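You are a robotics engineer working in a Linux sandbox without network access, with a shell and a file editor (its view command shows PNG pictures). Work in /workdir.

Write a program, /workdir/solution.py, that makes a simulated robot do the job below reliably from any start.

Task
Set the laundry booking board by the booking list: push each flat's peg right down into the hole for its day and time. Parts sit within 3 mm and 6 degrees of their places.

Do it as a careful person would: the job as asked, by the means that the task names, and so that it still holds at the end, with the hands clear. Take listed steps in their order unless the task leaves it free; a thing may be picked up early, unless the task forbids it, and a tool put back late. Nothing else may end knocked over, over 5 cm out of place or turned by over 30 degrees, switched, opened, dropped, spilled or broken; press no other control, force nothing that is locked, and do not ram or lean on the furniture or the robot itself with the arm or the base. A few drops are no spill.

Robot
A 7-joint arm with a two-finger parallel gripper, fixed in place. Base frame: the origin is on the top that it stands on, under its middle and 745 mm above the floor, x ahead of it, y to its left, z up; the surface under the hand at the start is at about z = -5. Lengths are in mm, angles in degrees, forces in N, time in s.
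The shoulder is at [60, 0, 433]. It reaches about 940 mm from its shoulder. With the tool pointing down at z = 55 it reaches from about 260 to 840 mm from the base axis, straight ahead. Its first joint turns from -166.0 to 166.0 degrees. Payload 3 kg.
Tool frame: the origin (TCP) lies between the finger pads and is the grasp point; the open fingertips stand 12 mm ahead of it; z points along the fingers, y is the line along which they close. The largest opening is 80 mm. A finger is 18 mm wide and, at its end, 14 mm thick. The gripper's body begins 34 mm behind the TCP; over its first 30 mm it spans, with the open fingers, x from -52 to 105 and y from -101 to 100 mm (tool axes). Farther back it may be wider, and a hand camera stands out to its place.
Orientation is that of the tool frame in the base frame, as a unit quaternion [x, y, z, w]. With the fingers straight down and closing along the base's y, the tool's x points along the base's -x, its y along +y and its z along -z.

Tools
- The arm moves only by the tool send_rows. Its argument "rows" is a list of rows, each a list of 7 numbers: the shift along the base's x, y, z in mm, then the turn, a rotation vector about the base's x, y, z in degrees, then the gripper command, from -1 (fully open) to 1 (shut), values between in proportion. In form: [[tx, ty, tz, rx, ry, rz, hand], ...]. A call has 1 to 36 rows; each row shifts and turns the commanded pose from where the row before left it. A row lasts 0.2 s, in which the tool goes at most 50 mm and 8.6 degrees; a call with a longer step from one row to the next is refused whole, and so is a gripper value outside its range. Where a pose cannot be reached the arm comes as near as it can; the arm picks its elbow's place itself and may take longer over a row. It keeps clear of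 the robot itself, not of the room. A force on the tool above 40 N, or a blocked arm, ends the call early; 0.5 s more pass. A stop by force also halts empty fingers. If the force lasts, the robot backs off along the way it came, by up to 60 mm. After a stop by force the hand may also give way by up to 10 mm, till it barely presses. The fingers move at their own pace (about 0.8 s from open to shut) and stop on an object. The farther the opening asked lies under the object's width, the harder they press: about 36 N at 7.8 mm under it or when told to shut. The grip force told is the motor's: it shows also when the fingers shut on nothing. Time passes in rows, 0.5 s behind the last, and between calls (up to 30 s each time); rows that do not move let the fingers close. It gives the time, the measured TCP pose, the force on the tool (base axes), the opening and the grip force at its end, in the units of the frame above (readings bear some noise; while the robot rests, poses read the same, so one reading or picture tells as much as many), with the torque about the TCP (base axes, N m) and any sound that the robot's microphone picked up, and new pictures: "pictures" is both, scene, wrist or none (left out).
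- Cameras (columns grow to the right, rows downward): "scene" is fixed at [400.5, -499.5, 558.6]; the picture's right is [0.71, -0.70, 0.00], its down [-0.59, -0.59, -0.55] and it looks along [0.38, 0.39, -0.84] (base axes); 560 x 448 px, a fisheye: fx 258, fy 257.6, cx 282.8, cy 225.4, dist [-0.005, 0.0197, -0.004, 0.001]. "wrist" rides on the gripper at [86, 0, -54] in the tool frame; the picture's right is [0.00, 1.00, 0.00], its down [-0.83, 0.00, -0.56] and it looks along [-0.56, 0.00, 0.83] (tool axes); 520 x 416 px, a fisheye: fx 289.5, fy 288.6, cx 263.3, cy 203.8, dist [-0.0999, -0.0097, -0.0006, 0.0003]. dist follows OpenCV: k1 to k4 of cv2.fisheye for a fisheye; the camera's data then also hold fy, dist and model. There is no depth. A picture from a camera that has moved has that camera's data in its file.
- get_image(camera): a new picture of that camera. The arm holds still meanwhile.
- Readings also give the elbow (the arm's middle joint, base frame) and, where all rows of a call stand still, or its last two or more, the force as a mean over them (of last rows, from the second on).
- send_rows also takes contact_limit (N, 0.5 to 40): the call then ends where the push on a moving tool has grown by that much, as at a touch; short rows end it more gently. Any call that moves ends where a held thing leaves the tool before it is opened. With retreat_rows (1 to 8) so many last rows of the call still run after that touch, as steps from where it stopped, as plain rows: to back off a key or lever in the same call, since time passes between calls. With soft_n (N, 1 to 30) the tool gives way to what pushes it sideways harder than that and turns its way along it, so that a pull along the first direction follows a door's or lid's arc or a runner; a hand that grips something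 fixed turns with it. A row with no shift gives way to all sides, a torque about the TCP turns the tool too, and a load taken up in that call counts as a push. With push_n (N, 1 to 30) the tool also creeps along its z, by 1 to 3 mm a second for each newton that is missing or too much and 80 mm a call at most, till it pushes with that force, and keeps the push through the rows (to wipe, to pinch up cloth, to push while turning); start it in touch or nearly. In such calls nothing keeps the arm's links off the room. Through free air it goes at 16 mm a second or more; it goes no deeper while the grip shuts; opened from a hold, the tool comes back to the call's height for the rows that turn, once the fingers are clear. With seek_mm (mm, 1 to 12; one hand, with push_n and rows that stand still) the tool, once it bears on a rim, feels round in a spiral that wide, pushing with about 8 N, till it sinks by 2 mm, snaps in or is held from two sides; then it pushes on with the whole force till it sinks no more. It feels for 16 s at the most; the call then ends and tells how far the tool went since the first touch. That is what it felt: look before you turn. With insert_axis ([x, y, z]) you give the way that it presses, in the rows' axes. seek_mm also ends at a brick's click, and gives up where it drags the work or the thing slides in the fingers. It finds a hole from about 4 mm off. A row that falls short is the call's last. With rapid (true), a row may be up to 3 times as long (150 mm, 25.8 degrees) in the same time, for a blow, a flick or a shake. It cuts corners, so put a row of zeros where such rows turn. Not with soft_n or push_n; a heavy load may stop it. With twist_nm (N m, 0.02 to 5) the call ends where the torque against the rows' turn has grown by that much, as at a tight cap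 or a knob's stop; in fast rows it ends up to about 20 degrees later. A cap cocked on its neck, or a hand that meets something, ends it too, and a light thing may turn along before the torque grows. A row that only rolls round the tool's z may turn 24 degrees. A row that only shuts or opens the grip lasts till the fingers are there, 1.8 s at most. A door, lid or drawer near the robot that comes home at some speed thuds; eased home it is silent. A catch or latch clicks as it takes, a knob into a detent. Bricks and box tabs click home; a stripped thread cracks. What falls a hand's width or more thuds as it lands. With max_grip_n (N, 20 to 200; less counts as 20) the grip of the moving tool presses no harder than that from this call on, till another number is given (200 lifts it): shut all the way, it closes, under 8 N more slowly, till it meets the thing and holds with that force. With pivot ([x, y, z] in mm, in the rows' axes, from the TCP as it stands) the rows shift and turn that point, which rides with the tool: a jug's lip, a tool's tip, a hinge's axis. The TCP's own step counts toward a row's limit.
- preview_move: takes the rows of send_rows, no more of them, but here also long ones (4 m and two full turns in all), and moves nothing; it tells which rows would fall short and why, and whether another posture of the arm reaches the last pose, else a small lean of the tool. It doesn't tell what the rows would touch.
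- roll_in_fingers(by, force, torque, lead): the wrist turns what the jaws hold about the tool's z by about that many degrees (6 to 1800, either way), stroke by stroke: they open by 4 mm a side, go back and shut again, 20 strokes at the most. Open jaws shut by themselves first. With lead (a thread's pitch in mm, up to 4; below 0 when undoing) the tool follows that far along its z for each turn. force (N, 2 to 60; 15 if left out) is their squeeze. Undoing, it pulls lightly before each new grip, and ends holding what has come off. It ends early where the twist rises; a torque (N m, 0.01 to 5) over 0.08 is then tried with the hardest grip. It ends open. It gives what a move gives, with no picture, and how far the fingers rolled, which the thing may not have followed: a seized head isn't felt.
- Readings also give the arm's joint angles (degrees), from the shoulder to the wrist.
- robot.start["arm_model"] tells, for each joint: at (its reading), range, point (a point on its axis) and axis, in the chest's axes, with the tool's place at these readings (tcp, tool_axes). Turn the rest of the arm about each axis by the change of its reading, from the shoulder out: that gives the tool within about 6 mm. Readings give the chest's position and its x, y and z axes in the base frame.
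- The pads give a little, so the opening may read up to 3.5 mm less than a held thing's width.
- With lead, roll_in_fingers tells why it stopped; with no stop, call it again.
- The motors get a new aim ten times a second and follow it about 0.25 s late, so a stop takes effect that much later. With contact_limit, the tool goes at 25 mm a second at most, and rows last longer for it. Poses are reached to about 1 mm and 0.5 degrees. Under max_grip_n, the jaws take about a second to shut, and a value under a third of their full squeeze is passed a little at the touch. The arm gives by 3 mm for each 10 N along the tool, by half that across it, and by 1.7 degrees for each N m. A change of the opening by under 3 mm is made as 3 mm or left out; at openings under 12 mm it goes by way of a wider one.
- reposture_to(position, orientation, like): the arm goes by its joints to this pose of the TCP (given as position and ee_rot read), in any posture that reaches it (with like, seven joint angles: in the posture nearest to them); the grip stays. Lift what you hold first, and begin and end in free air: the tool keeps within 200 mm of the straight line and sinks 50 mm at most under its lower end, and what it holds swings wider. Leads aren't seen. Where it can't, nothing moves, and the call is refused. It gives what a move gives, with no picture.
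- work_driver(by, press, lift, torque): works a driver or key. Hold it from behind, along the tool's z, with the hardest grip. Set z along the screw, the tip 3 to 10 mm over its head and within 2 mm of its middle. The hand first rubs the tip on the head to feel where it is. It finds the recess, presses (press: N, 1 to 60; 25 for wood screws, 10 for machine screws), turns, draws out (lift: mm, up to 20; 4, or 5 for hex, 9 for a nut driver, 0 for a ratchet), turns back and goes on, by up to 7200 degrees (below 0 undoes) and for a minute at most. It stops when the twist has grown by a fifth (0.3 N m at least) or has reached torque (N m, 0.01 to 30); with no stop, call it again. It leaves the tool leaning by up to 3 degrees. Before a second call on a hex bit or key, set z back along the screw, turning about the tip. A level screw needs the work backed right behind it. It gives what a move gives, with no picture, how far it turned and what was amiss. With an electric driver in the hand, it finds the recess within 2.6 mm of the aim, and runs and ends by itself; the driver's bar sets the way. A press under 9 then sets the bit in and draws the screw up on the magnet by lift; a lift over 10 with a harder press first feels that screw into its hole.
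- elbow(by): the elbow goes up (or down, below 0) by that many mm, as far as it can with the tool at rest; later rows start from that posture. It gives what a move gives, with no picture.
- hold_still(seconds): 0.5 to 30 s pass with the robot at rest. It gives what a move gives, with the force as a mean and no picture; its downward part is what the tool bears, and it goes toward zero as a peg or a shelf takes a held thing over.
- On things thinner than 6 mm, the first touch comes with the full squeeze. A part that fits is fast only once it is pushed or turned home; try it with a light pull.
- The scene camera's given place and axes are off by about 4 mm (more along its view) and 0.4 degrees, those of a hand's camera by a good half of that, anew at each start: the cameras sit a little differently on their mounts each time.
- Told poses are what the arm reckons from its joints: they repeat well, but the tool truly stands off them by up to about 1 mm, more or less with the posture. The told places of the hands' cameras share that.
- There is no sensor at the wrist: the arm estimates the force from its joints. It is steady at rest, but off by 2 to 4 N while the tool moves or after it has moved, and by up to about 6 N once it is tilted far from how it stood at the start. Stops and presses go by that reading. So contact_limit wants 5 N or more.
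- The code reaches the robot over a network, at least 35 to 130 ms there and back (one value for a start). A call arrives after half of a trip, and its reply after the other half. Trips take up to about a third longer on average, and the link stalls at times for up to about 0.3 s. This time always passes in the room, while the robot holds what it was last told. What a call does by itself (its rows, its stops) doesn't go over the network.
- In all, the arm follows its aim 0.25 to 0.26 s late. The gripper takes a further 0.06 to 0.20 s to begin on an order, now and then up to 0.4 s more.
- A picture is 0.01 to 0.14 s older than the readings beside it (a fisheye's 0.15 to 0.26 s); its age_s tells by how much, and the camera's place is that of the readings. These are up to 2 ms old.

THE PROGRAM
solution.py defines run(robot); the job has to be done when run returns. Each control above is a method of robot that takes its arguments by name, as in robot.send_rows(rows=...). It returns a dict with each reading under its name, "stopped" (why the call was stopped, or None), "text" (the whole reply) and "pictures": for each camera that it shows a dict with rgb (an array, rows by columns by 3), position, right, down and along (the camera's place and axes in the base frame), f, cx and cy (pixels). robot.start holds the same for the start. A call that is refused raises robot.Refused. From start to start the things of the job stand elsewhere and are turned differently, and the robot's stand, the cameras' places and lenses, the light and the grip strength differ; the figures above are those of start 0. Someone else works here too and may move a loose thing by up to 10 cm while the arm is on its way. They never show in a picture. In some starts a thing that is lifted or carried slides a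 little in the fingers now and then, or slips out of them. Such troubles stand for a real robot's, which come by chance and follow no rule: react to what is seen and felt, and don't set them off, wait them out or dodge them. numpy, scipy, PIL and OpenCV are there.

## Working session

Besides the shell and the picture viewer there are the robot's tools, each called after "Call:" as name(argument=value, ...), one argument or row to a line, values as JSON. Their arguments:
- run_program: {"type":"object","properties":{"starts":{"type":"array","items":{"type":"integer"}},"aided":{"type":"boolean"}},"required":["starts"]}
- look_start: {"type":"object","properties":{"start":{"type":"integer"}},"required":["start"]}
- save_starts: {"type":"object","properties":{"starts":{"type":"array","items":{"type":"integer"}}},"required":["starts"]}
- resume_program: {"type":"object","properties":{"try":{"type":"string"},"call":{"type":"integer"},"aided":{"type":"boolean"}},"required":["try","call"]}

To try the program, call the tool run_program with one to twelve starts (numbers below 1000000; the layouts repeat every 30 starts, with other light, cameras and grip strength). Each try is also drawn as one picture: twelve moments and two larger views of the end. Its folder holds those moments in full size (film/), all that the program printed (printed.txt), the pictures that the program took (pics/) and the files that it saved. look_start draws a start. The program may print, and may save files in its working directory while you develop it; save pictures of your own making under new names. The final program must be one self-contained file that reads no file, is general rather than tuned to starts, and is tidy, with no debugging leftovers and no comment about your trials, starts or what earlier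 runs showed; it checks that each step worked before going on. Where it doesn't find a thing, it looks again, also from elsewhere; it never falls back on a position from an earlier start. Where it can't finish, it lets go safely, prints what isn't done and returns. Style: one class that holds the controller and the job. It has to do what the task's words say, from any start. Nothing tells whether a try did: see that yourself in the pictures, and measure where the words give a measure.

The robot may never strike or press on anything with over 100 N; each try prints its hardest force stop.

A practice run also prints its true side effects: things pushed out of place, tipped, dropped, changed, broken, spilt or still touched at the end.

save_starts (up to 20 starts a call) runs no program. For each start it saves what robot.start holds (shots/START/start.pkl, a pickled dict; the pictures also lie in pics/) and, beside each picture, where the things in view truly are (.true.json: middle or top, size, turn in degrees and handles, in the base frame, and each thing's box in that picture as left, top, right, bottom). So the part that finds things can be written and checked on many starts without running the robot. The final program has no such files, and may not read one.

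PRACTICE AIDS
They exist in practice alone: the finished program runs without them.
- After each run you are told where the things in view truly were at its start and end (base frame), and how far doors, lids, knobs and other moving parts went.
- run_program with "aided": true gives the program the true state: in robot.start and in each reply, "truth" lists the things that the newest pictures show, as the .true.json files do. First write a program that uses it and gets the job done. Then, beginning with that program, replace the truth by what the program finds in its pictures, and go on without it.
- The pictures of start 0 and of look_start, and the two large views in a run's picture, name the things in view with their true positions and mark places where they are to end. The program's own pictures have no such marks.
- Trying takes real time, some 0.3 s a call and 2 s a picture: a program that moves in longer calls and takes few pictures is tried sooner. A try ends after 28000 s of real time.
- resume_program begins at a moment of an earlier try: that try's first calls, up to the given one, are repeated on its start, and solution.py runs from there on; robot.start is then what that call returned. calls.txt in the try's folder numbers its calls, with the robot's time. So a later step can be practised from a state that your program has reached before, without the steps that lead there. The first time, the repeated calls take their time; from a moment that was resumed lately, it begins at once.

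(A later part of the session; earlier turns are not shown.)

```bash
cd /workdir && cat > fails.py <<'E'
import sys,re
for p in sys.argv[1:]:
    L=[l.rstrip() for l in open(p+'/log.txt') if not re.match(r'^      [a-z]+ peg',l) and not l.startswith('      missing []')]
    print('==',p)
    last=0
    for i,l in enumerate(L):
        if re.search(r'bring_home:\w+ -> False|LEANT|REFUSED|OTHER',l) or l.startswith('      missing'):
            k=i
            if 'bring_home' in l:
                gos=[m for m in range(last,i) if L[m].lstrip().startswith('go') and 'width' in L[m]]
                k=max(gos[-1] if gos else i-2,i-9,last)
            for x in L[k:i+1]: print(re.sub(r' cpu\d+| descent=\S+|; the commanded pose is now the| +(?= )','',x)[:170])
            print('-'); last=i+1
E
python fails.py runs/023_*
```

```text
== runs/023_start63
 OTHER POSTURE 2 [ 34.5 -3.3 -1.7 130.5 12.2 60.2 46.9] [ 37.4 -3.2 -4.7 130.3 11.9 60.3 47.1]
-
 OTHER POSTURE 3 [ 25.7 7.2 -5.7 117.5 23.7 70.2 49. ] [ 30.3 7.3 -10.4 117.4 24.3 70.5 48.7]
-
 OTHER POSTURE 5 [ 32.2 4.3 -9.8 120. 18.5 70.8 0.8] [ 29.4 4.3 -7. 120. 18.4 70.8 0.7]
-
 OTHER POSTURE 6 [ 33.1 2.8 -9.5 121.2 15.7 71. -23.2] [ 29.2 2.7 -5.5 121.4 15.5 70.7 -23.2]
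-
 OTHER POSTURE 7 [ 34.1 1.3 -9.2 122.5 12.8 71.1 -47.2] [ 29.1 1.4 -4.3 122.4 12.8 71.2 -47.2]
-
 OTHER POSTURE 8 [ 35. -0.2 -8.9 123.8 9.9 71.3 -71.1] [ 29.3 -0.1 -3.3 123.6 9.9 71.5 -71.3]
-
 OTHER POSTURE 9 [ 36. -1.7 -8.6 125.1 7. 71.4 -95.1] [ 29.7 -1.7 -2.4 125.2 7.2 71.3 -95.3]
-
 OTHER POSTURE 10 [ 36.9 -3.2 -8.3 126.4 4.1 71.6 -119.1] [ 30.4 -3. -1.8 126.3 4.4 71.6 -119.5]
-
 OTHER POSTURE 11 [ 37.9 -4.6 -8. 127.7 1.2 71.7 -143.1] [ 31.3 -4.7 -1.5 127.8 1.6 71.5 -143.3]
-
 OTHER POSTURE 12 [ 38.8 -6.1 -7.7 128.9 -1.6 71.9 -167. ] [ 32.4 -5.9 -1.4 128.8 -1.1 72. -167.5]
-
 OTHER POSTURE 13 [ 39.8 -7.6 -7.4 130.2 -4.5 72. -191. ] [ 33.8 -7.6 -1.6 130.2 -3.8 72. -191.7]
-
 OTHER POSTURE 15 [ 37.1 22.9 -1.5 131.3 1.3 25.8 -191. ] [ 33.7 22.9 1.6 131.3 -1.8 26. -188.8]
-
 OTHER POSTURE 32 [ 29.1 21.1 -3.4 144. 105.9 34.9 11.3] [ 26.2 21. -0.7 144. 105.9 34.2 10.7]
-
 OTHER POSTURE 41 [ 0.4 16.9 0.8 121.7 37.3 42.7 73. ] [ -2.2 17. 3.4 121.6 36.3 42.6 73.6]
-
 OTHER POSTURE 86 [ 42.3 28.6 -0.7 140.3 1.7 11.1 70. ] [ 40.8 28.7 0.2 140.3 -0.5 11.2 71.6]
-
 OTHER POSTURE 127 [ 55.7 48.4 3.7 97.9 45.5 52.9 -39.7] [ 54. 48.4 5.8 98.4 44. 51.6 -38.7]
-
 OTHER POSTURE 128 [ 58.9 47. 2.4 99. 39.9 56.6 -62. ] [ 56.8 46.9 4.8 99.3 37.9 55.6 -60.7]
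-
 OTHER POSTURE 129 [ 61.3 48.7 4.1 97.3 32.6 58.2 -82. ] [ 59.2 48.8 6.4 97.5 30.5 57.6 -80.6]
-
 OTHER POSTURE 130 [ 65.8 50.6 3.4 95.3 27.2 60.7 -103.2] [ 63.3 50.8 6.2 95.2 24.6 60.2 -101.5]
-
 OTHER POSTURE 131 [ 70.2 52.4 2.7 93.2 21.9 63.3 -124.5] [ 67.7 52.5 5.7 93.3 19. 62.7 -122.7]
-
 OTHER POSTURE 132 [ 74.7 54.2 2. 91.2 16.5 65.8 -145.7] [ 71.9 54.3 5.4 91.5 13.4 65.2 -143.6]
-
 OTHER POSTURE 141 [ 85.5 47.6 1.3 95.7 -3.6 64.1 -82.5] [ 83.4 47.7 3.6 95.7 -5.4 64.1 -81.5]
-
 OTHER POSTURE 148 [103.2 44.6 -8.4 133.5 27.7 -20. 10. ] [103.6 44.6 -9.3 133.8 25.1 -20.1 12.7]
-
 OTHER POSTURE 156 [ 95.1 42.4 -6.9 114.9 -12.7 38. -16. ] [ 93.1 42.4 -5.1 114.5 -14.4 38.6 -15.1]
-
 go 3 {width=16.0 cost=266.2 gap=2.0 opening=30.0 tilt=25} hang 115
 355s p50 confirm:brown -> True peg[539.4 28.3 7.9][-78 63 0] q0.81 e63 l153
 363s p50 pick:brown -> False
363s p50 bring_home:brown -> False
-
 OTHER POSTURE 197 [ 48.6 13.7 -5.9 125.1 34.9 50.4 58. ] [ 46.5 13.5 -3.8 125.3 34.5 49.9 58.3]
-
 OTHER POSTURE 199 [ 71.3 15.3 -4.1 122.9 34. 48.4 62.9] [ 69.1 15.1 -1.8 123.2 33.1 47.9 63.5]
-
 OTHER POSTURE 200 [ 79.4 9.1 -8.2 130.9 31.7 53.2 49. ] [ 75.9 9. -4.6 131. 30.7 52.8 49.7]
-
 OTHER POSTURE 230 [ 98.5 42.7 -6.8 128.8 23.4 2.1 12.8] [ 97.3 42.5 -6.3 129.1 20. 1.8 15.3]
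-
 go 10 {width=26.0 cost=128.8 gap=6.2 opening=40.0 tilt=51} hang -39
 480s p70 confirm:pink -> True peg[103.4 524.3 7.9][51 86 0] q0.99 e88 l149
 ! 245 send_rows {} stopped in row 4: the held thing left the tool; the commande [106.2 527.3 70.6] [ 1.9 1.2 -1.6] 0.0
 p70 load [-3.7 0. 8.1] -39.0 -> LOST w0.0
 487s p70 pick:pink -> False
487s p70 bring_home:pink -> False
-
 OTHER POSTURE 251 [ 53.1 21.4 -3.7 110.5 14.1 70.8 22. ] [ 56.6 21.6 -7.5 110.4 15.5 71. 21.1]
-
 go 10 {width=26.0 cost=140.9 gap=6.1 opening=40.0 tilt=-32} hang 58
 588s p85 confirm:green -> True peg[762. -84.1 7.9][ 17 -99 0] q0.83 e75 l127
 ! 293 send_rows {} stopped in row 4: the held thing left the tool; the commande [762.5 -88.8 69. ] [-0.6 0.8 0.8] 0.0
 p85 load [0.8 0. 8.9] 58.0 -> LOST w0.0
 595s p85 pick:green -> False
595s p85 bring_home:green -> False
-
 OTHER POSTURE 304 [ 67. 12.6 2.6 125.8 -30. 54.5 -50. ] [ 64.6 12.4 5. 126. -30.9 54.5 -49.3]
-
 OTHER POSTURE 305 [ 81. 27.7 -4. 103.7 -28.2 55.5 -65. ] [ 78.9 27.7 -1.6 103.5 -29.2 56.3 -64.6]
-
 OTHER POSTURE 308 [ 68.5 16.2 -1.4 119.5 -21.8 61.8 -39.5] [ 71.6 16.3 -4.8 119.5 -20.6 61.6 -40.6]
-
 OTHER POSTURE 352 [ 4.3 39.6 -14.6 122.3 26.5 21.1 -152. ] [ 1.3 39. -12.1 122.8 21.9 20.2 -148.7]
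-
 OTHER POSTURE 358 [ 19.7 43.6 -6.6 110. 10.9 27.4 -130. ] [ 17.9 43.5 -5. 109.7 8.2 27.7 -128.2]
-
 OTHER POSTURE 416 [ 34.4 29.7 0.8 139. -2. 11.3 -53. ] [ 33.6 29.8 1.3 139. -4.2 11.3 -51.2]
-
 OTHER POSTURE 424 [ 86.4 46.5 0.6 94.6 -9.4 61.2 -44.8] [ 84.6 46.5 2.7 94.7 -11.2 61.3 -43.7]
-
 OTHER POSTURE 425 [ 84.6 46.8 0.8 96.1 -4.3 59.4 -67.4] [ 82.5 46.7 3.1 96.3 -6.2 59.3 -66.2]
-
 OTHER POSTURE 427 [ 80.8 47.4 1.1 99. 5.9 55.9 -112.7] [ 78.2 47.5 4.1 99. 2.8 55.7 -110.9]
-
 OTHER POSTURE 428 [ 79. 47.7 1.3 100.4 11. 54.1 -135.4] [ 76.2 47.8 4.3 100.4 8. 53.9 -133.7]
-
 OTHER POSTURE 435 [ 80.7 48.6 0.9 101.2 7.1 58.7 -135.1] [ 82.8 48.6 -1.4 101.1 9.3 59.1 -136.5]
-
 OTHER POSTURE 436 [ 84.7 49.4 -0. 100.2 -1.1 65.2 -112.1] [ 82.1 49.3 2.7 100.5 -3.5 64.9 -110.8]
-
 OTHER POSTURE 446 [ 93.6 39.7 2.3 113.9 -21.2 69.3 -9.2] [ 91.7 39.9 4.3 113.6 -22.5 70.1 -8.1]
-
 OTHER POSTURE 447 [ 86.3 29. 3.1 121.4 -7.4 54.5 -5. ] [ 83.1 29.2 6.4 121.4 -9.4 54.7 -3.2]
-
 OTHER POSTURE 473 [ -14.4 67.5 2.4 65.1 23.8 60.3 -128. ] [ -15.6 67.7 4.2 64.9 21.8 60.2 -127. ]
-
 OTHER POSTURE 515 [ 91.9 8.1 -3.4 130.4 -13.7 63.8 -23. ] [ 89. 8. -0.5 130.5 -14.1 63.8 -22.8]
-
 OTHER POSTURE 519 [ 46.3 12. -3.2 118.8 -16. 65.8 -83.6] [ 43.2 11.9 0. 118.9 -16.6 65.8 -83.4]
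-
 OTHER POSTURE 520 [ 43.9 8.1 -3. 121.2 -13.5 67. -105.1] [ 40.1 8.1 0.8 121.1 -13.9 67.2 -104.8]
-
 OTHER POSTURE 521 [ 41.5 4.1 -2.8 123.6 -11.1 68.1 -126.5] [ 37.6 4.2 1.1 123.5 -11.3 68.2 -126.4]
-
 OTHER POSTURE 522 [ 39.2 0.2 -2.6 126. -8.6 69.3 -148. ] [ 35.9 0. 0.7 126.2 -8.8 69. -147.9]
-
== runs/023_start64
 OTHER POSTURE 7 [ 29.4 -5.2 16.5 133. 17.1 41.8 -53. ] [ 33.3 -5.1 12.8 133. 16.2 41.7 -52.5]
-
 OTHER POSTURE 13 [ 29.8 21.4 -9.2 145.9 100.8 44.3 19. ] [ 27.3 21.4 -6.7 145.8 100.5 43.5 18.9]
-
 OTHER POSTURE 22 [ 46.1 39.4 0.7 98.2 -22. 59.2 -44.6] [ 43.8 39.5 3.2 98.1 -23.7 59.5 -43.6]
-
 OTHER POSTURE 30 [ 25.2 7.2 7.8 129.9 -24.3 57.7 -44.9] [ 29. 7.1 4. 130.2 -23.8 57.2 -45.1]
-
 OTHER POSTURE 32 [ 39.5 -0.4 11.8 140.6 -13.1 61.5 -20. ] [ 28.2 -0.4 23. 140.5 -13. 61.5 -20.2]
-
 OTHER POSTURE 33 [ 61. 4.2 11.2 134.2 -4.4 66.5 -5. ] [ 55.2 4.3 17.1 134.3 -5. 66.4 -4.6]
-
 OTHER POSTURE 34 [ 71.6 -4.9 10.1 145. 0.5 64.8 1.2] [ 69.5 -5.1 12.3 145.3 0.8 64.4 1.1]
-
 OTHER POSTURE 35 [ 88. -14. 3.2 155.6 6. 63.1 7. ] [ 85.6 -14.3 5.8 155.8 6.4 63.1 6.8]
-
 OTHER POSTURE 36 [ 83.6 -0.3 2.9 138.8 12.2 64. 18.9] [ 81.5 -0.2 4.9 138.6 12.3 64.1 18.9]
-
 OTHER POSTURE 42 [ 60.1 -5. -14.2 132.6 12.9 41.6 -50. ] [ 54.6 -4.8 -8.7 132.3 13.3 42.1 -50.2]
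-
 OTHER POSTURE 52 [ 38.3 36.6 0.1 122.3 0. 21.2 -39.9] [ 37.2 36.6 1. 122.3 -2.1 21.1 -38.2]
-
 OTHER POSTURE 53 [ 41.7 26.8 0.1 142.7 -0.2 10.5 -38. ] [ 40.2 26.8 1. 142.8 -3.8 10.4 -35.1]
-
 OTHER POSTURE 80 [ 50. 22.6 0.5 153.4 -2.6 3.9 -47. ] [ 48.7 22.7 1. 153.3 -5.7 4.1 -44.8]
-
 OTHER POSTURE 87 [ 55.4 22.7 7.8 156.2 -62.4 3.8 -91.2] [ 58.2 22.5 5.3 156.5 -61. 3. -92.2]
-
 OTHER POSTURE 95 [ 26.2 22.9 7.1 153.2 -34.4 4.9 -113. ] [ 24. 23. 8.8 152.9 -36.2 5.7 -111.6]
-
 OTHER POSTURE 100 [ 42. 20.8 6.9 157.2 -31.2 9.5 -130.4] [ 39.9 21. 8.3 157. -33.6 9.8 -128.7]
-
 OTHER POSTURE 101 [ 58. 18.3 7.2 161.7 -23.3 14.1 -151.7] [ 55.5 18.4 8.8 161.6 -27.1 14.2 -149. ]
-
 OTHER POSTURE 102 [ 74.1 15.7 7.4 166.1 -15.3 18.7 -173. ] [ 70.4 15.8 9.9 166.1 -18.8 18.8 -170.9]
-
 OTHER POSTURE 109 [ 46.3 32.4 4.9 128. 3.2 38.1 -160. ] [ 43.8 32.5 7. 128.1 1.1 38.1 -158.6]
-
 OTHER POSTURE 110 [ 34.7 40.5 1.8 109.2 14.3 47.6 -155. ] [ 30.9 40.6 5.7 109.4 11.1 47. -153. ]
-
 OTHER POSTURE 122 [ 35.8 26.7 -0.5 131.1 0.4 22.2 -165. ] [ 32.1 26.8 2.7 131.1 -3.7 22.3 -162.1]
-
 OTHER POSTURE 123 [ 55. 25.6 0.3 145.5 -0.8 8.9 -164. ] [ 53.2 25.6 1.3 145.7 -4.5 8.6 -161. ]
-
 OTHER POSTURE 129 [ 93.8 26.3 0.3 151.4 -3. 2.3 -158. ] [ 92.4 26.3 0.4 151.3 -9.1 2.6 -152.8]
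-
 OTHER POSTURE 146 [ 25.9 67.1 -1. 65.7 -7.2 36.5 -149. ] [ 24.7 67.3 0.7 65.3 -9.2 37.1 -148.3]
-
 OTHER POSTURE 184 [ 8.6 32.1 -1.1 140.8 32.2 -12.4 -172.2] [ 9.9 31.8 -4.5 142. 21.1 -12.4 -162.1]
-
 OTHER POSTURE 185 [ 11.6 33.8 -2.7 136.4 55.4 -7.3 -167.6] [ 11.4 33.6 -3.3 137.3 49.9 -7.2 -162.4]
-
 OTHER POSTURE 186 [ 14.6 35.5 -4.3 132.1 78.7 -2.1 -162.9] [ 11.4 35.3 -1.3 132.5 75.9 -3.6 -161.1]
-
 OTHER POSTURE 188 [ 20.7 38.9 -7.5 123.3 125.1 8.2 -153.6] [ 23.2 39. -9.8 123.8 124.1 9.4 -151.7]
-
 OTHER POSTURE 189 [ 23.7 40.6 -9.1 119. 148.3 13.3 -149. ] [ 27. 40.8 -11.8 119.5 146. 14.2 -144.8]
-
 OTHER POSTURE 196 [ 21.2 39.7 -8.6 122.7 143.6 22.6 -106. ] [ 23.3 39.9 -10.6 122.8 143.4 23.3 -104.9]
-
 OTHER POSTURE 240 [ 82.2 34.1 5.7 127.2 -84.1 49.2 -55.2] [ 80.2 34.3 7.9 127.1 -84.8 50.4 -55. ]
-
 OTHER POSTURE 245 [ 87.4 48.1 4. 102. -9.7 64.6 -152.8] [ 84.6 48.2 7. 102.1 -12.3 64.7 -151. ]
-
 OTHER POSTURE 252 [ 89. 44.7 3.8 103.5 -2.5 58.2 -125.9] [ 91.3 44.7 1.4 103.5 -0.5 58.1 -127.1]
-
 471s p67 confirm:brown -> False None
 471s p67 pick:brown -> False
471s p67 bring_home:brown -> False
-
 OTHER POSTURE 260 [ 95. -2.4 -0.4 141. -3.1 65.3 -3.6] [ 91.2 -2.4 3.4 141.1 -2.9 65.2 -3.8]
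-
 OTHER POSTURE 262 [ 88.1 -6.1 -3.2 146.2 -2.6 63.9 -3.5] [ 90.9 -6. -6.1 146.1 -3. 63.9 -2.9]
-
 OTHER POSTURE 263 [ 80.4 4.5 -3.7 134. -10.3 65. -17. ] [ 85.7 4.6 -9. 133.8 -9.6 65.3 -17.5]
-
 OTHER POSTURE 264 [ 69.5 0.1 -7.7 139.6 -14. 62.6 -22.3] [ 77. 0.2 -15.1 139.5 -13.8 62.6 -22.7]
-
 OTHER POSTURE 277 [ 60.1 -5. -14.2 132.6 12.9 41.6 -50. ] [ 54.1 -4.9 -8.2 132.4 13.5 42. -50.6]
-
 OTHER POSTURE 279 [ 74. 10.8 -4.3 113.2 4.2 63. -25.9] [ 71.5 10.9 -1.7 113.1 3.8 63.2 -25.6]
-
 OTHER POSTURE 280 [ 95.3 31.8 -1.4 101.8 -1.9 71.3 -5. ] [ 92.9 31.7 1.3 102. -3.3 71. -4.1]
-
 OTHER POSTURE 281 [ 95.7 41.4 -1.8 100.7 -1.5 62.8 -5. ] [ 93.6 41.5 0.4 100.6 -3.1 62.9 -3.9]
-
 OTHER POSTURE 282 [ 94.8 41.6 0.3 110.4 1.9 40.5 -2.7] [ 92.7 41.6 2.3 110.5 -0.4 40.5 -1.4]
-
 OTHER POSTURE 284 [ 97.1 41.8 0.2 130. 12. -4.3 -0.2] [ 96.6 41.8 0. 130.2 7.8 -4.3 3.3]
-
 OTHER POSTURE 295 [89.6 53. 1. 98.2 23.5 75.6 14. ] [87.4 53. 3.3 98.5 21.6 74.9 15.3]
-
 OTHER POSTURE 296 [87.5 60.4 1.4 86.4 24.9 94.3 16. ] [85.7 60.5 3.5 86.5 23.4 93.9 16.9]
-
 OTHER POSTURE 303 [ 92.4 32.7 5.2 124.5 -3.7 35.2 -6.2] [ 89.4 32.8 8. 124.6 -6.5 35. -4.4]
-
 OTHER POSTURE 304 [ 94.3 31.3 4.2 137.7 -11.3 11.3 -26. ] [ 92.8 31.3 5.2 137.6 -14. 11.7 -24.2]
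-
 OTHER POSTURE 319 [ 40.4 46. 0.4 94.3 -9.7 35. -44.3] [ 38.5 46.1 2.4 94.2 -12.5 35.2 -42.8]
-
 OTHER POSTURE 325 [ 31.4 37.5 -1.3 86.4 -26.1 63.3 -66.3] [ 29.5 37.6 1.2 86.1 -27.5 63.9 -65.6]
-
 OTHER POSTURE 326 [ 38.5 32.5 -3.2 93.7 -22.6 66.9 -53. ] [ 36.1 32.4 -0.4 93.7 -24.1 67.2 -52.3]
-
 OTHER POSTURE 328 [ 15.7 7.4 -2.2 129.9 -2.7 67.6 -5. ] [ 20.2 7.4 -6.9 129.9 -2.1 67.4 -5.5]
-
 OTHER POSTURE 329 [ 44. 6.7 -2.6 130.8 1. 67.2 0.8] [ 40.6 6.9 0.7 130.6 0.7 67.5 1.1]
-
 OTHER POSTURE 330 [ 67.8 6. 1.7 131.7 4.1 67. 7. ] [ 64.4 5.8 5.1 132. 3.8 66.7 7.3]
-
 OTHER POSTURE 331 [ 88.3 -12.3 -1.1 154.2 12.5 61.2 19. ] [ 85.5 -12.3 1.7 154.2 13.1 61.3 18.5]
-
 OTHER POSTURE 337 [ 53.6 4.6 -10.2 123.5 8.7 53. -33.9] [ 44.8 4.5 -1.3 123.5 7.7 53.1 -33.2]
-
== runs/023_start70
 OTHER POSTURE 4 [ 26.4 -11. -7.6 142.8 29.9 41.8 71.9] [ 28.6 -11. -9.8 142.8 29.5 41.7 72.2]
-
 OTHER POSTURE 5 [ 25.9 -10.6 -6.4 141.7 27.1 44.3 49.5] [ 30.3 -10.6 -10.7 141.7 26.1 43.9 50.1]
-
 OTHER POSTURE 7 [ 24.8 -9.8 -4.1 139.3 21.4 49.3 4.7] [ 28.4 -9.8 -7.7 139.3 20.6 49.3 5. ]
-
 OTHER POSTURE 9 [ 23.7 -9. -1.7 137. 15.7 54.2 -40.1] [ 26.7 -8.9 -4.7 136.8 15.2 54.4 -39.9]
-
 OTHER POSTURE 12 [ 22. -7.8 1.8 133.5 7.1 61.7 -107.4] [ 25. -7.8 -1.1 133.4 6.8 61.9 -107.2]
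-
 OTHER POSTURE 13 [ 21.4 -7.4 3. 132.3 4.3 64.2 -129.8] [ 26.2 -7.4 -1.7 132.2 3.7 64.4 -129.3]
-
 OTHER POSTURE 16 [ 19.8 -6.3 6.6 128.8 -4.3 71.7 -197. ] [ 23.5 -6.2 3. 128.7 -4.7 71.8 -196.8]
-
 OTHER POSTURE 18 [ 28.6 23.5 1.4 130.2 -1.3 26.3 -194. ] [ 24.5 23.6 5.2 130.1 -4.9 26.6 -191.4]
-
 OTHER POSTURE 23 [ 32.7 53.8 -1.5 77.7 -3.7 76.3 -78.7] [ 34.4 53.8 -3.7 77.9 -2. 76.1 -79.5]
-
 OTHER POSTURE 31 [ 26.5 22.2 0.9 134.6 17.9 27.2 -8.1] [ 24.3 22.2 3. 134.7 15.8 27. -6.5]
-
 OTHER POSTURE 36 [ 22.5 22.2 -5.5 143.9 118.3 38.5 19. ] [ 20. 22.1 -3.1 143.7 118.4 37.7 18.5]
-
 OTHER POSTURE 48 [ 32.7 14.3 8.7 123.2 23.5 57.5 46. ] [ 30.8 14.2 10.7 123.5 23. 57. 46.5]
-
 OTHER POSTURE 52 [ 69.7 9.6 -5.7 128.7 20.5 61.9 31. ] [ 67.1 9.4 -3.1 129. 20.2 61.5 30.9]
-
 OTHER POSTURE 68 [ 55.6 27.7 0.2 150.2 -2.2 2.1 58. ] [ 55. 27.5 0.2 150.2 -5.2 2.5 60.2]
-
 OTHER POSTURE 139 [ 46.3 28.5 -0.1 140.5 0.2 11. 16. ] [ 47.9 28.5 -1.2 140.3 2.3 11.3 14.6]
-
 OTHER POSTURE 158 [-8.5 76. 1.6 43.3 27. 54. 97. ] [-7.6 76.4 -0.6 42.5 29.4 54.9 96.4]
-
 OTHER POSTURE 174 [ 41.9 35.5 2.9 125.2 41.3 39.8 -103.7] [ 39.4 35.6 5.2 125.4 39.6 39. -102.6]
-
 OTHER POSTURE 175 [ 53.4 37.8 2.6 123.2 36.2 43.3 -123.8] [ 50.8 37.8 5. 123.4 33.6 42.4 -122. ]
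-
 OTHER POSTURE 176 [ 65. 40.1 2.2 121.2 31. 46.7 -143.9] [ 61.8 40.2 5.2 121.5 28.3 45.8 -142.1]
-
 OTHER POSTURE 203 [ 85.8 39.9 5. 124.6 -42.7 58.6 -113. ] [ 83.3 40.1 7.3 124.3 -43.9 59.6 -112.3]
-
 OTHER POSTURE 206 [ 83.8 42.7 2.3 114.6 2.5 61.6 -176. ] [ 80.1 43. 5.8 114.5 -0.5 61.8 -173.8]
-
 OTHER POSTURE 212 [ 84.7 33. 2.2 135.7 -0.5 24.3 -169.4] [ 81.5 33.1 4.9 135.7 -5.2 24.4 -166. ]
-
 OTHER POSTURE 219 [ 74. 23.7 0. 149.3 1. 7.2 -163.2] [ 75.6 23.7 -0.9 149.2 4. 7.4 -165.2]
-
 OTHER POSTURE 227 [ 16.1 37.4 -3.7 125.8 0.4 4.8 -156.4] [ 14.6 37.2 -2.7 125.8 -2.6 4.8 -154.3]
-
 OTHER POSTURE 229 [ -1.9 45.7 -8.1 109.5 14.3 4.3 -148. ] [ -1.2 45.9 -8.5 109.3 17.6 4.1 -150.6]
-
 OTHER POSTURE 231 [ -2.4 48.2 -8.6 102.6 33. 15.7 -102. ] [ -1. 48.5 -10.1 102.2 35.3 16.4 -103.1]
-
 OTHER POSTURE 234 [ -6.4 52.3 -7.1 94.6 66.8 31.6 -33.2] [ -8.1 52.2 -5. 94.8 65.4 30.3 -32.9]
-
 OTHER POSTURE 272 [ -15.1 50.3 -1.1 96.8 1.5 32.9 -137. ] [ -13.3 50.3 -2.9 96.9 4.1 32.7 -138.7]
-
 OTHER POSTURE 278 [ 9.4 45. -1.3 106.5 1.8 28.6 -117.8] [ 7. 44.9 0.9 106.7 -1.7 28.3 -115.6]
-
 OTHER POSTURE 279 [ 32.8 40. -0.4 115.8 0.6 24.3 -98. ] [ 31.2 40.1 0.9 115.5 -2.1 24.6 -96.1]
-
 OTHER POSTURE 285 [ 66.1 22.8 1.2 119.9 -11.4 51.8 -49.2] [ 63.9 22.8 3.3 119.9 -12.6 51.9 -48.2]
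-
 OTHER POSTURE 286 [ 84.2 14. 0.5 122. -15.7 65.7 -26. ] [ 82.1 14. 2.7 122. -16.2 65.8 -25.8]
-
== runs/023_start76
 OTHER POSTURE 3 [-38.4 -7.1 -4.7 136.4 -30.4 57.9 -65. ] [-44.1 -7.2 1. 136.5 -30. 57.7 -65.4]
-
 OTHER POSTURE 4 [-48.9 -7.1 0.5 135.6 -6.4 51.1 -65.2] [-44.7 -7.1 -3.8 135.5 -6.8 51.2 -64.6]
-
 OTHER POSTURE 6 [-55.8 5.3 -1.5 137.9 9.1 32.9 -63.2] [-53.5 5.3 -3.9 137.9 10. 32.9 -64.1]
-
 OTHER POSTURE 10 [-68.7 22.8 -8.5 140.1 63.5 42.1 0.9] [-71.4 22.7 -5.9 140.3 62.7 41.1 1.5]
-
 OTHER POSTURE 23 [-46.9 52.6 -3.6 74.5 -24.8 66.9 -66.8] [-48.5 52.8 -1.3 74. -26.7 67.8 -66. ]
-
 OTHER POSTURE 30 [-67. 31.5 3.3 93.1 -21.7 72.6 -41.8] [-65.1 31.6 1.1 93. -20.7 72.5 -42.4]
< truncated lines 311-356 >
... POSTURE 127 [ -7.9 -8.3 2.7 153.3 -6.4 66.1 -11. ] [-10.1 -8.6 5. 153.5 -6.1 65.8 -11.3]
-
 OTHER POSTURE 128 [ -1.6 -8.2 4.5 156.1 2.4 72. 1. ] [ -6. -8.3 8.9 156.1 2.9 72.1 0.6]
-
 OTHER POSTURE 129 [ -2.8 -6.3 5.6 151. -7. 66.1 -12.7] [ -5.7 -6.3 8.5 150.8 -6.7 66.2 -12.8]
-
 OTHER POSTURE 130 [ 0.4 -4.4 2.3 145.8 -17. 60. -26. ] [ -5.5 -4.4 8.2 145.8 -16.4 60.1 -26.5]
-
 OTHER POSTURE 131 [-26.7 5.2 2.7 133.3 -18.6 61.3 -32.2] [-18.6 5.1 -5.5 133.5 -17.8 60.9 -32.9]
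-
 OTHER POSTURE 136 [-10.4 22.1 -0. 157.8 0.6 0.1 -71. ] [ -9.9 22.1 -0.8 157.9 -1.7 -0.1 -69.2]
-
 go 24 {width=26.0 cost=22.4 gap=7.0 opening=40.0 tilt=0} hang 0
 271s p42 confirm:red -> True peg[420. -67.7 40. ][ 0 0 100] q0.98 e76 l97
 ! 141 send_rows {} stopped in row 4: the held thing left the tool; the commande [419.4 -67.5 103.3] [ 1.2 -0.9 -0.1] 0.0
 p42 load [-0. -0. 9.] 0.0 -> LOST w0.0
 277s p42 pick:red -> False
277s p42 bring_home:red -> False
-
 OTHER POSTURE 143 [ 7.2 -2.4 -2.3 158.2 -21.6 33.9 -52.1] [ 4.2 -2.3 0.7 158.2 -21.1 33.8 -52.3]
-
 OTHER POSTURE 148 [ -8.3 -9.2 -4.2 151.8 -24.7 55.9 -35. ] [ -6. -9. -6.7 151.6 -24.6 56.1 -35.1]
-
 OTHER POSTURE 149 [-29.8 -4.3 -4.7 145.9 -24.8 56.3 -37.1] [-26.9 -4.4 -7.8 146. -24.8 56.2 -37.1]
-
 OTHER POSTURE 150 [-53.6 0.5 -2.7 140.3 -25.1 56.5 -39. ] [-37.3 0.3 -18.9 140.4 -24.9 56.3 -39.1]
-
 OTHER POSTURE 151 [-77.5 5.2 -0.6 134.6 -25.3 56.8 -41. ] [-73.5 5.3 -4.5 134.5 -24.8 56.9 -41.2]
-
 OTHER POSTURE 152 [-65.8 18. -2.1 116.7 -28.7 54.2 -59.1] [-67.6 18.1 0. 116.6 -29.4 54.6 -58.4]
-
 OTHER POSTURE 163 [-40. -2.2 -5. 139.2 39. 38.6 -49.3] [-43.8 -2.2 -1.2 139.4 38.9 38.4 -49.1]
-
 OTHER POSTURE 164 [-30.6 3. -5.5 143.8 61.5 32.1 -33.9] [-38.8 3. 2.7 143.9 61. 31.7 -33.2]
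-
 OTHER POSTURE 174 [ -3.7 23.7 -9.5 159. 124.7 10.1 27.7] [ -1.5 23.8 -11.1 159.1 125. 10.6 28.2]
-
 OTHER POSTURE 193 [ -58.8 27.6 19.8 154.9 0.9 6.7 -131. ] [ -59.9 27.7 20.2 155. -2.2 6.6 -128.8]
-
 OTHER POSTURE 212 [ 6.2 27.9 0.1 146.7 -0.6 5.4 -8. ] [ 5.3 27.9 0.5 146.8 -3.3 5.1 -5.8]
-
 OTHER POSTURE 219 [-28.7 25.3 -0.2 151.5 -2.4 3.2 -14. ] [-26.9 25.4 -0.9 151.4 0.7 3.3 -15.9]
-
 OTHER POSTURE 228 [-67.6 55.9 -2.3 82.2 2.8 41.9 -11. ] [-66.2 56.1 -4. 82.1 5. 42.1 -12.4]
-
 OTHER POSTURE 237 [-52.6 21.3 0.1 157.6 -1.5 1.1 -41. ] [-53.4 21.4 -0.1 157.5 -6.4 1.1 -37.1]
-
 OTHER POSTURE 314 [-44.1 17.4 -0. 160.4 -0. 2.3 19.7] [-43.6 17.4 0.2 160.3 3.4 2.5 17. ]
-
 OTHER POSTURE 321 [-99.1 30.8 2.9 118.8 29.5 46. 40. ] [-96.5 30.8 0.4 118.7 31. 46.6 39.1]
-
 OTHER POSTURE 340 [-10.8 22.1 -0. 157.8 0.2 0.1 49. ] [-10.4 22. 0.2 157.8 2.7 0.3 47.1]
-
 go 24 {width=26.0 cost=22.3 gap=7.0 opening=40.0 tilt=0} hang 0
 617s p93 confirm:red -> True peg[419.6 -68.2 40. ][ 0 0 100] q0.98 e76 l97
 p94 load [-0. 0. 9.] 0.0 -> [-0.1 -0.1 9.1] 0.0 q0.76 w25.2
 624s p94 pick:red -> True
 p95 load [-0.1 -0.1 9.1] 0.0 -> [-0.1 0.2 11.5] 0.0 q0.85 w25.0
 go 36 {yaw=40.0 lean=0.0 cost=9.3 tilt=0}
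 p96 load [-0.1 0.2 11.5] 0.0 -> [-0.2 0.2 11.9] 0.0 q0.87 w25.0
 ! 351 send_rows {'contact_limit': 8.0} stopped in row 10: the force on the tool changed by as much [ 101.4 -429.8 44. ] [-0.6 -1. 1.6] 25.0
 638s p97 confirm:red -> True peg[ 100.4 -430.1 32. ][ 0 0 100] q0.83 e77 l132
638s p97 bring_home:red -> False
-
 OTHER POSTURE 354 [-81.3 32.7 0.3 125.7 18.6 17.9 64.7] [-79.6 32.8 -1.1 125.4 21.2 18.5 63.3]
-
 OTHER POSTURE 365 [-64.3 -10.4 3.6 158.8 13.5 70.6 10. ] [-68.8 -10.4 8.4 158.7 14.2 70.6 9.4]
-
 OTHER POSTURE 369 [-35.9 -3. 1.2 144.6 29.6 53.4 44.1] [-29.4 -2.8 -5.4 144.4 29.3 53.5 44.3]
-
 OTHER POSTURE 370 [-52.1 3.6 -2.6 136.3 29.2 55. 45.1] [-49.6 3.9 -5.3 135.9 29.6 55.5 44.6]
-
 OTHER POSTURE 371 [-68.3 10.3 -6.5 127.9 28.8 56.5 46. ] [-65.5 10.5 -9.2 127.8 29.2 56.8 45.8]
-
 OTHER POSTURE 374 [-57. -0.3 -5.2 132. 21.7 49.7 -20.7] [-59.3 -0.4 -2.9 132. 21.6 49.8 -20.6]
-
 OTHER POSTURE 375 [-54.2 -3.9 -3.9 133.4 19.2 47.3 -42.8] [-56.3 -4. -1.6 133.6 19.3 47. -42.9]
-
 OTHER POSTURE 381 [-39.8 41.9 -4.1 115.4 -75. 62.8 -26. ] [-37.8 42. -6.1 115.4 -74.3 61.8 -26. ]
-
 go 9 {width=16.0 cost=237.7 gap=4.9 opening=30.0 tilt=62} hang -118
 712s p108 confirm:black -> True peg[ 342.2 -476.3 42. ][ 0 0 100] q0.79 e72 l82
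 712s p108 pick:black -> False
712s p108 bring_home:black -> False
-
 OTHER POSTURE 385 [-81.2 23.9 1.5 142.6 -26.4 21.6 -40.8] [-83.4 24. 3.6 142.3 -27.7 22.4 -39.9]
-
 OTHER POSTURE 403 [-64.3 3.3 -3.9 137.9 -36.9 40.4 -72.2] [-58.5 3.3 -9.8 137.9 -36.3 40.1 -72.8]
-
 OTHER POSTURE 408 [-19.1 -3.9 11.7 144.9 15.8 61.4 22. ] [ -9.5 -3.7 2.1 144.8 15. 61.2 22.7]
-
 OTHER POSTURE 409 [-25.9 5.4 0.4 131.8 10.2 66. 14.5] [-18.3 5.4 -7.2 131.9 11.1 66.1 13.9]
-
 OTHER POSTURE 412 [-55.2 13.3 -3.9 115.3 6.3 65.5 -23.2] [-58.3 13.3 -0.7 115.4 5.4 65.4 -22.5]
-
 OTHER POSTURE 413 [-53.3 2.9 -3.2 125.1 11.5 55.2 -44.1] [-58.3 2.9 1.9 125.2 11.1 54.9 -43.6]
-
 OTHER POSTURE 414 [-51.3 -7.5 -2.6 134.8 16.7 45. -65. ] [-56.3 -7.6 2.4 134.8 17.6 45. -65.7]
-
== runs/023_start81
 OTHER POSTURE 8 [ 29.1 1.4 -29.4 164.8 0.7 29. -2. ] [ 22.2 1.4 -22.8 164.7 0.7 29. -2.2]
-
 OTHER POSTURE 14 [-32. 15.8 27.6 151.9 126.1 -2.5 27.3] [-28.4 15.3 24.3 152.2 125.7 -1.7 28.5]
-
 OTHER POSTURE 16 [-40.5 12. 46. 155.4 130. -7.9 22.7] [-40.1 12.4 44.5 154.2 134.6 -8.3 16.9]
-
 OTHER POSTURE 18 [-58.9 4.2 60.1 166. 92.5 16. -3. ] [-51.8 3.5 53.4 166. 92.9 16.5 -3. ]
-
 OTHER POSTURE 30 [ 19.9 -7.2 1.8 150.2 1. 69.4 0.9] [ 17.8 -7. 4. 149.8 1.3 69.8 0.7]
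-
 OTHER POSTURE 32 [ 50.2 10.2 2.8 125.7 0.8 69.1 2.7] [ 48.2 10.2 4.8 125.8 0.4 69. 3. ]
-
 OTHER POSTURE 39 [-14.9 0.9 1. 153.8 -0.3 42. 11.1] [-10.2 1. -3.7 153.6 0.2 42.2 10.6]
-
 OTHER POSTURE 41 [-37.2 24.9 0. 156.1 0.8 -1. 37. ] [-36.7 25. 0.1 156.1 3.2 -1. 35.3]
-
 OTHER POSTURE 48 [-27.7 23.7 0.9 157.1 -42. -0.7 32.1] [-25.9 23.7 -0.2 157.5 -38.9 -1.3 29.8]
-
 OTHER POSTURE 51 [ -13.9 21.9 1.5 158.4 -110.5 0.6 28. ] [ -14.8 21.7 2. 158.8 -108.1 0.8 25. ]
-
 OTHER POSTURE 66 [-10.6 20.4 -6.2 160.9 -61.4 -2.4 25. ] [-10.1 20.1 -6.2 161.5 -58.7 -2.6 22.8]
-
 OTHER POSTURE 87 [ 38. 22.9 5.3 155.4 -48.2 2.7 31. ] [ 38.4 22.7 5.3 155.7 -45.3 2.6 28.5]
-
 OTHER POSTURE 110 [-26.3 20.3 -0.1 160.8 -1.4 -1.1 25. ] [-27. 20.3 -0.2 160.7 -4.3 -0.9 27. ]
-
 OTHER POSTURE 141 [ 3.4 20.7 -0.1 159.3 65.3 0. 28. ] [ 2.4 20.4 0.4 159.9 61.8 -0.3 31. ]
-
 OTHER POSTURE 157 [ 44.2 15.1 3.8 157.6 59.8 4.7 42.4] [ 42.2 15.2 5.6 157.6 60.1 4.2 41.8]
-
 OTHER POSTURE 158 [ 41.6 10.6 5.6 163.5 78.5 2.5 46. ] [ 38.7 10.5 8.5 163.7 78. 1.9 46.3]
-
 OTHER POSTURE 191 [-75.5 14.6 -3.8 152.7 29.7 36. 13. ] [-73.5 14.7 -5.7 152.5 30.6 36.4 12.1]
-
 OTHER POSTURE 212 [ -80.9 27. -1. 149.4 7.2 3.7 -164. ] [ -80.8 27. -1.4 149.4 4.8 3.7 -162.1]
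-
 OTHER POSTURE 221 [ 1.1 25.4 -64.2 157.7 -84.8 -19.9 -75.5] [ -0.9 23.5 -62.4 157.7 -85.7 -17.8 -75.2]
-
 OTHER POSTURE 225 [ 35.8 22.9 -63.9 162. -86.7 -22.2 -63.9] [ 33.4 21.2 -62. 162.5 -85.9 -20.7 -65.6]
-
 OTHER POSTURE 229 [ 21.5 20.6 -0.1 163.1 -0.6 -3.7 -128. ] [ 21.7 20.6 -1.6 163. -6.3 -3.5 -123.4]
-
 OTHER POSTURE 234 [ 35.1 11.7 -4.1 157.1 -15.5 -1.3 -138.8] [ 31.6 11.8 -1.9 156.8 -20.9 -0.9 -134.8]
-
 OTHER POSTURE 235 [ 48.3 2.2 -6.2 151.3 -23. 1.7 -155. ] [ 46.2 2.2 -3.9 151.3 -21.7 1.8 -156. ]
-
 OTHER POSTURE 236 [ 58.1 -11.3 -0.1 167.8 -29.9 -1.7 -152. ] [ 56.9 -11.2 2. 168.1 -25.5 -2. -155.1]
-
 OTHER POSTURE 241 [ 56.3 -9.8 -1.7 154.3 -37.7 44.2 -56. ] [ 51.7 -9.9 2.7 154.5 -36.6 43.5 -56.8]
-
 OTHER POSTURE 244 [ 40.1 -12.5 -6. 160.8 -4.9 71.7 -2. ] [ 37.7 -12.5 -3.5 160.9 -4.5 71.4 -2.7]
-
 OTHER POSTURE 251 [-16.6 6.6 -2.2 129.5 -10.2 64.5 -23.1] [-18.9 6.4 0.2 129.7 -10.7 64.5 -22.9]
-
== runs/023_start85
 OTHER POSTURE 4 [ 21.3 17.8 0.6 100. 7.4 84.7 -5.3] [19.4 17.9 2.7 99.9 7. 84.8 -5.1]
-
 OTHER POSTURE 7 [ 20.5 8.7 3. 110.9 3.1 79.8 -77.2] [ 17.8 8.7 5.8 110.9 2.5 79.7 -76.8]
-
 OTHER POSTURE 8 [ 20.2 5.7 3.8 114.5 1.6 78.2 -101.1] [ 16.8 5.7 7.3 114.5 1.3 78.1 -101. ]
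-
 OTHER POSTURE 9 [ 19.9 2.7 4.6 118.1 0.2 76.5 -125.1] [ 16.2 2.7 8.4 118.1 0.2 76.5 -125.2]
-
 OTHER POSTURE 10 [ 19.6 -0.4 5.4 121.7 -1.3 74.9 -149.1] [ 16.2 -0.2 9. 121.6 -1.6 75. -149.1]
-
 OTHER POSTURE 11 [ 19.4 -3.4 6.2 125.4 -2.8 73.3 -173. ] [ 16.6 -3.4 8.9 125.3 -2.6 73.3 -173.4]
-
 OTHER POSTURE 13 [ 23.1 8.5 4.9 129.7 -2.7 48.9 -195.6] [ 18.6 8.7 9.5 129.5 -3.7 49.1 -194.5]
-
 OTHER POSTURE 14 [ 28.5 23.4 1.3 130.4 -1.2 26.2 -194. ] [ 25.6 23.5 4. 130.2 -3.8 26.4 -192.3]
-
 OTHER POSTURE 18 [ 31.5 47.6 -0.8 88.6 -3.3 66.1 -101.7] [ 33.5 47.9 -3.2 88.2 -1.2 66.4 -102.5]
-
 OTHER POSTURE 33 [ 37.5 17.6 0.5 136.6 115.1 18.3 33.9] [ 35.3 17.6 2.7 136.5 115. 17.7 33.7]
-
 OTHER POSTURE 34 [ 43. 14.4 0.9 136.6 93.1 27.4 36.2] [ 40.9 14.4 3. 136.6 92.7 27. 36.3]
-
 OTHER POSTURE 35 [ 48.6 11.1 1.3 136.5 71.1 36.4 38.4] [ 44.3 11.1 5.8 136.6 70.1 35.5 39.1]
-
 OTHER POSTURE 36 [ 54.2 7.9 1.8 136.5 49.1 45.4 40.7] [ 48.1 7.9 8. 136.7 48. 44.7 41.6]
-
 OTHER POSTURE 38 [ 54.8 14. 4.1 123.9 29.5 50.9 58. ] [ 56.9 14. 1.8 123.9 29.9 51.1 57.8]
-
 OTHER POSTURE 59 [ 30.4 29.8 -0.5 137.4 1. 12.8 79. ] [ 31.7 29.8 -1.4 137.3 3.6 13. 77. ]
-
 go 3 {width=26.0 cost=18.0 gap=6.0 opening=40.0 tilt=0} hang 0
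 134s p19 confirm:orange -> False None
 134s p19 pick:orange -> False
134s p19 bring_home:orange -> False
-
 OTHER POSTURE 70 [ 65.3 8.7 -1.8 130. 19.7 61.5 31. ] [ 59.8 8.8 3.8 130. 18.7 61.3 31.6]
-
 OTHER POSTURE 73 [ 43.6 15.1 -0.4 121.7 26.5 58. 46. ] [ 40. 15.1 3.3 121.8 25.6 57.7 46.5]
-
 OTHER POSTURE 82 [ 9.8 13.3 9.4 125.8 29.7 50.1 58. ] [ 7.1 13.3 12.3 126. 28.6 49.6 58.7]
-
 go 14 {width=26.0 cost=15.5 gap=7.0 opening=40.0 tilt=0} hang 0
 252s p40 confirm:red -> True peg[675. -98.2 26.8][ 0 0 100] q0.81 e75 l132
 p41 load [ 0. -0. 5.] 0.0 -> [ 0. -0. 5.] 0.0 q0.00 w24.1
 258s p41 pick:red -> True
 p42 load [ 0. -0. 5.] 0.0 -> [ 1.2 -0.4 19.1] -3.3 q0.81 w24.4
 go 36 {yaw=200.0 lean=0.0 cost=26.7 tilt=-3}
 p43 load [ 1.2 -0.4 19.1] -3.3 -> [ 1.2 -0.4 19.6] -3.3 q0.80 w24.4
 ! 134 send_rows {'contact_limit': 8.0} stopped in row 10: the force on the tool changed by as much [162.6 516.6 46.5] [ 1.2 -0.4 1.1] 24.4
 273s p44 confirm:red -> True peg[165. 515.5 26.8][ 0 0 100] q0.82 e76 l132
273s p44 bring_home:red -> False
-
 OTHER POSTURE 147 [ 26.9 38.8 -6.5 124.1 14.5 7.9 -2. ] [ 28.2 38.9 -7.4 123.9 17.7 8.2 -4.3]
-
 OTHER POSTURE 192 [ 68.9 64. 0.1 71.6 0.4 65.6 -122.2] [ 67.3 63.9 2.4 71.7 -2.1 65.6 -120.9]
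-
 OTHER POSTURE 193 [ 65.8 59.4 1.4 82.1 18.5 56.2 -146. ] [ 63.5 59.4 4.4 82.3 15.2 55.5 -144.3]
-
 OTHER POSTURE 200 [ 63.7 35.3 4.1 133.5 -14.1 -13.5 -179. ] [ 64.2 35.2 3.2 133.4 -16.7 -13.4 -176.6]
-
 OTHER POSTURE 201 [ 61.9 37.4 6.6 127.1 -28.7 -1.1 -157.4] [ 61.3 37.5 6.9 126.9 -31.2 -1. -155.4]
-
 OTHER POSTURE 202 [ 59.6 39.5 9.9 120.9 -40.8 11.3 -138.2] [ 58.3 39.7 11. 120.7 -43.2 11.6 -136.4]
-
 go 16 {width=26.0 cost=152.3 gap=3.3 opening=40.0 tilt=51} hang -39
 398s p64 confirm:pink -> True peg[250.1 596.2 7.8][-94 -35 0] q0.98 e87 l149
 ! 212 send_rows {} stopped in row 4: the held thing left the tool; the commande [249.4 596. 66.1] [0.7 0.3 0.4] 0.0
 p64 load [-4.7 0. 3.8] -39.0 -> LOST w0.0
 404s p64 pick:pink -> False
404s p64 bring_home:pink -> False
-
 OTHER POSTURE 216 [ 82.7 7.5 4.7 133.2 -31.7 51.9 -50. ] [ 75.7 7.5 11.7 133.3 -32.7 52.1 -49.4]
-
 OTHER POSTURE 221 [ 33.7 31.1 -4.5 98.7 -28.3 53.9 -72.7] [ 35.5 31. -6.6 99. -27.2 53.2 -73.1]
-
 OTHER POSTURE 254 [ 80.8 42.5 2.9 120.1 -13.1 61.1 -78.7] [ 78.4 42.7 5.2 120. -15. 61.4 -77.2]
-
 OTHER POSTURE 255 [ 79.1 41.1 3.1 122.9 -7.9 54.4 -101.5] [ 76.4 41.1 5.5 123.1 -10.1 54.3 -99.8]
-
 OTHER POSTURE 256 [ 77.4 39.6 3.4 125.7 -2.6 47.7 -124.3] [ 74.5 39.7 5.9 125.7 -4.9 47.9 -122.7]
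-
 OTHER POSTURE 258 [ 74. 36.7 3.8 131.3 7.9 34.4 -170. ] [ 70.5 36.9 6.7 131.1 4.1 34.5 -167. ]
-
 OTHER POSTURE 266 [ 83.5 28.5 2.3 134.7 -13.9 38.4 -84.9] [ 85.8 28.4 0.3 134.8 -12.1 37.9 -86.2]
-
 OTHER POSTURE 267 [ 87. 27. 1.1 135.2 -18.5 39.1 -64.3] [ 84.8 27. 3.1 135.1 -20.3 39.4 -62.9]
-
 OTHER POSTURE 269 [ 94. 24. -1.5 136.4 -27.6 40.5 -23. ] [ 96.9 23.9 -4.2 136.6 -25.9 40. -24.2]
-
 OTHER POSTURE 272 [ 89.6 26.6 -1.4 139.5 -79. 34.3 -94.4] [ 87.4 26.5 0.7 139.5 -79.2 35.2 -94.6]
-
 go 12 {width=26.0 cost=148.0 gap=6.1 opening=40.0 tilt=-32} hang 58
 539s p84 confirm:orange -> True peg[118.3 392.4 7.8][-52 -85 0] q0.74 e63 l126
 p85 load [0.8 0. 8.9] 58.0 -> [ 0. -0.3 8.9] 58.0 q0.90 w24.7
 546s p85 pick:orange -> True
 ! 282 reposture_to {} the held thing left the tool [131.2 421.8 71.3] [0.4 0.8 0.5] 0.0
 go 16 None
 p85 load [ 0. -0.3 8.9] 58.0 -> LOST w0.0
548s p85 bring_home:orange -> False
-
 OTHER POSTURE 286 [ 79.6 -7.5 -6.4 159.6 -61.5 7.2 -107. ] [ 77.6 -7.5 -4.3 159.8 -59.3 7. -108.8]
-
 OTHER POSTURE 287 [ 73.6 1.7 -2.8 147.6 -52.2 11.5 -109.4] [ 75.6 1.8 -4.8 147.5 -51.6 11.8 -110. ]
-
 OTHER POSTURE 288 [ 69.6 10.9 -1.4 135.3 -45.1 16. -110. ] [ 72.7 10.9 -4.6 135.5 -43.6 15.4 -111.4]
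-
 OTHER POSTURE 289 [ 70.2 2.2 -4.8 145.5 -49.8 18.2 -98.7] [ 72.4 2.2 -7. 145.5 -49.8 17.8 -98.5]
-
 OTHER POSTURE 290 [ 67.8 -6.5 -5. 155.5 -56. 20.9 -86. ] [ 69.9 -6.7 -7.2 155.5 -56.9 21. -85.3]
-
 OTHER POSTURE 315 [ 80.1 52. 2.3 96.5 -30.5 64.1 -114.9] [ 78.3 51.9 4.3 96.6 -32.5 64.4 -113.8]
-
 OTHER POSTURE 317 [ 75.8 52.7 2. 93.9 -4.5 69.7 -151.7] [ 73.2 52.9 5. 93.8 -7.2 69.8 -149.8]
-
 OTHER POSTURE 318 [ 73.7 53.1 1.9 92.6 8.5 72.5 -170. ] [ 70.9 53.3 5.1 92.4 5.9 72.4 -168.4]
-
 OTHER POSTURE 323 [ 71.7 46. 4.6 105.6 4.5 53.7 -171. ] [ 68.8 46.3 7.6 105.7 1.8 53.4 -169.5]
-
 OTHER POSTURE 324 [ 72.8 40.9 4. 117.5 3.3 34.4 -173.7] [ 69.1 41.1 7.4 117.4 -1.2 34.6 -170.5]
-
 OTHER POSTURE 325 [ 73.9 35.7 3.3 129.3 2.1 15.2 -176.5] [ 71. 35.8 5.5 129.4 -2.5 14.9 -173.3]
-
 OTHER POSTURE 327 [ 76. 25.4 2. 152.9 -0.3 -23.3 -182. ] [ 77.9 25.3 -0.1 153. -2. -23.6 -180.2]
-
 OTHER POSTURE 328 [ 78.1 30.7 0.1 140.4 -1.2 -3.7 -170.6] [ 79. 30.7 0. 140.3 2.1 -3.5 -173. ]
-
 OTHER POSTURE 342 [ 77.7 36.2 -7.9 132.9 2.3 -13.3 -170. ] [ 79.6 36.4 -11.5 132.7 -7.3 -13. -160.6]
-
 OTHER POSTURE 344 [ 78. 40.2 -7.6 116.7 -22.8 20.3 -122.9] [ 80.1 40.4 -9.5 117. -20.3 19.6 -124.6]
-
 OTHER POSTURE 345 [ 77.2 42.1 -5.7 108.6 -30.6 37. -104. ] [ 75.1 42. -3.6 108.6 -32.5 37.4 -103. ]
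-
 OTHER POSTURE 358 [ 74.7 52.6 -0.2 95.2 6.3 60.3 -140.8] [ 72.6 52.5 2.1 95.6 4.3 59.8 -139.5]
-
 OTHER POSTURE 364 [ 74. 46.2 1.9 103.9 9.2 54. -138. ] [ 72. 46.2 4.1 104.1 7.3 53.7 -136.5]
-
 OTHER POSTURE 366 [ 79.9 42.8 1.2 106.4 -4.5 52.9 -95.6] [ 82.2 42.9 -1.2 106.3 -2.3 52.9 -96.9]
-
 OTHER POSTURE 386 [ 72.8 50.7 3.8 99.2 2.1 65.7 -142.2] [ 70.4 50.9 6.3 99.2 -0.1 65.7 -140.4]
-
 OTHER POSTURE 387 [ 69.5 51.5 2.9 97.1 18.8 66.8 -161. ] [ 66.5 51.6 6.2 97.4 16. 65.9 -159.2]
-
 OTHER POSTURE 397 [ 86.5 38.5 -0.1 104.2 -15.7 59.5 -23. ] [ 88.5 38.4 -2.2 104.4 -14.3 59.1 -23.7]
-
 OTHER POSTURE 423 [ 64. 16.4 1.1 118.5 -15.6 66.9 -26. ] [ 61.7 16.4 3.6 118.5 -16.6 67. -25. ]
-
 OTHER POSTURE 424 [ 70.5 27.3 0.5 101.8 -19.2 68.6 -39. ] [ 68.4 27.4 2.9 101.6 -20.2 68.9 -38.4]
-
```

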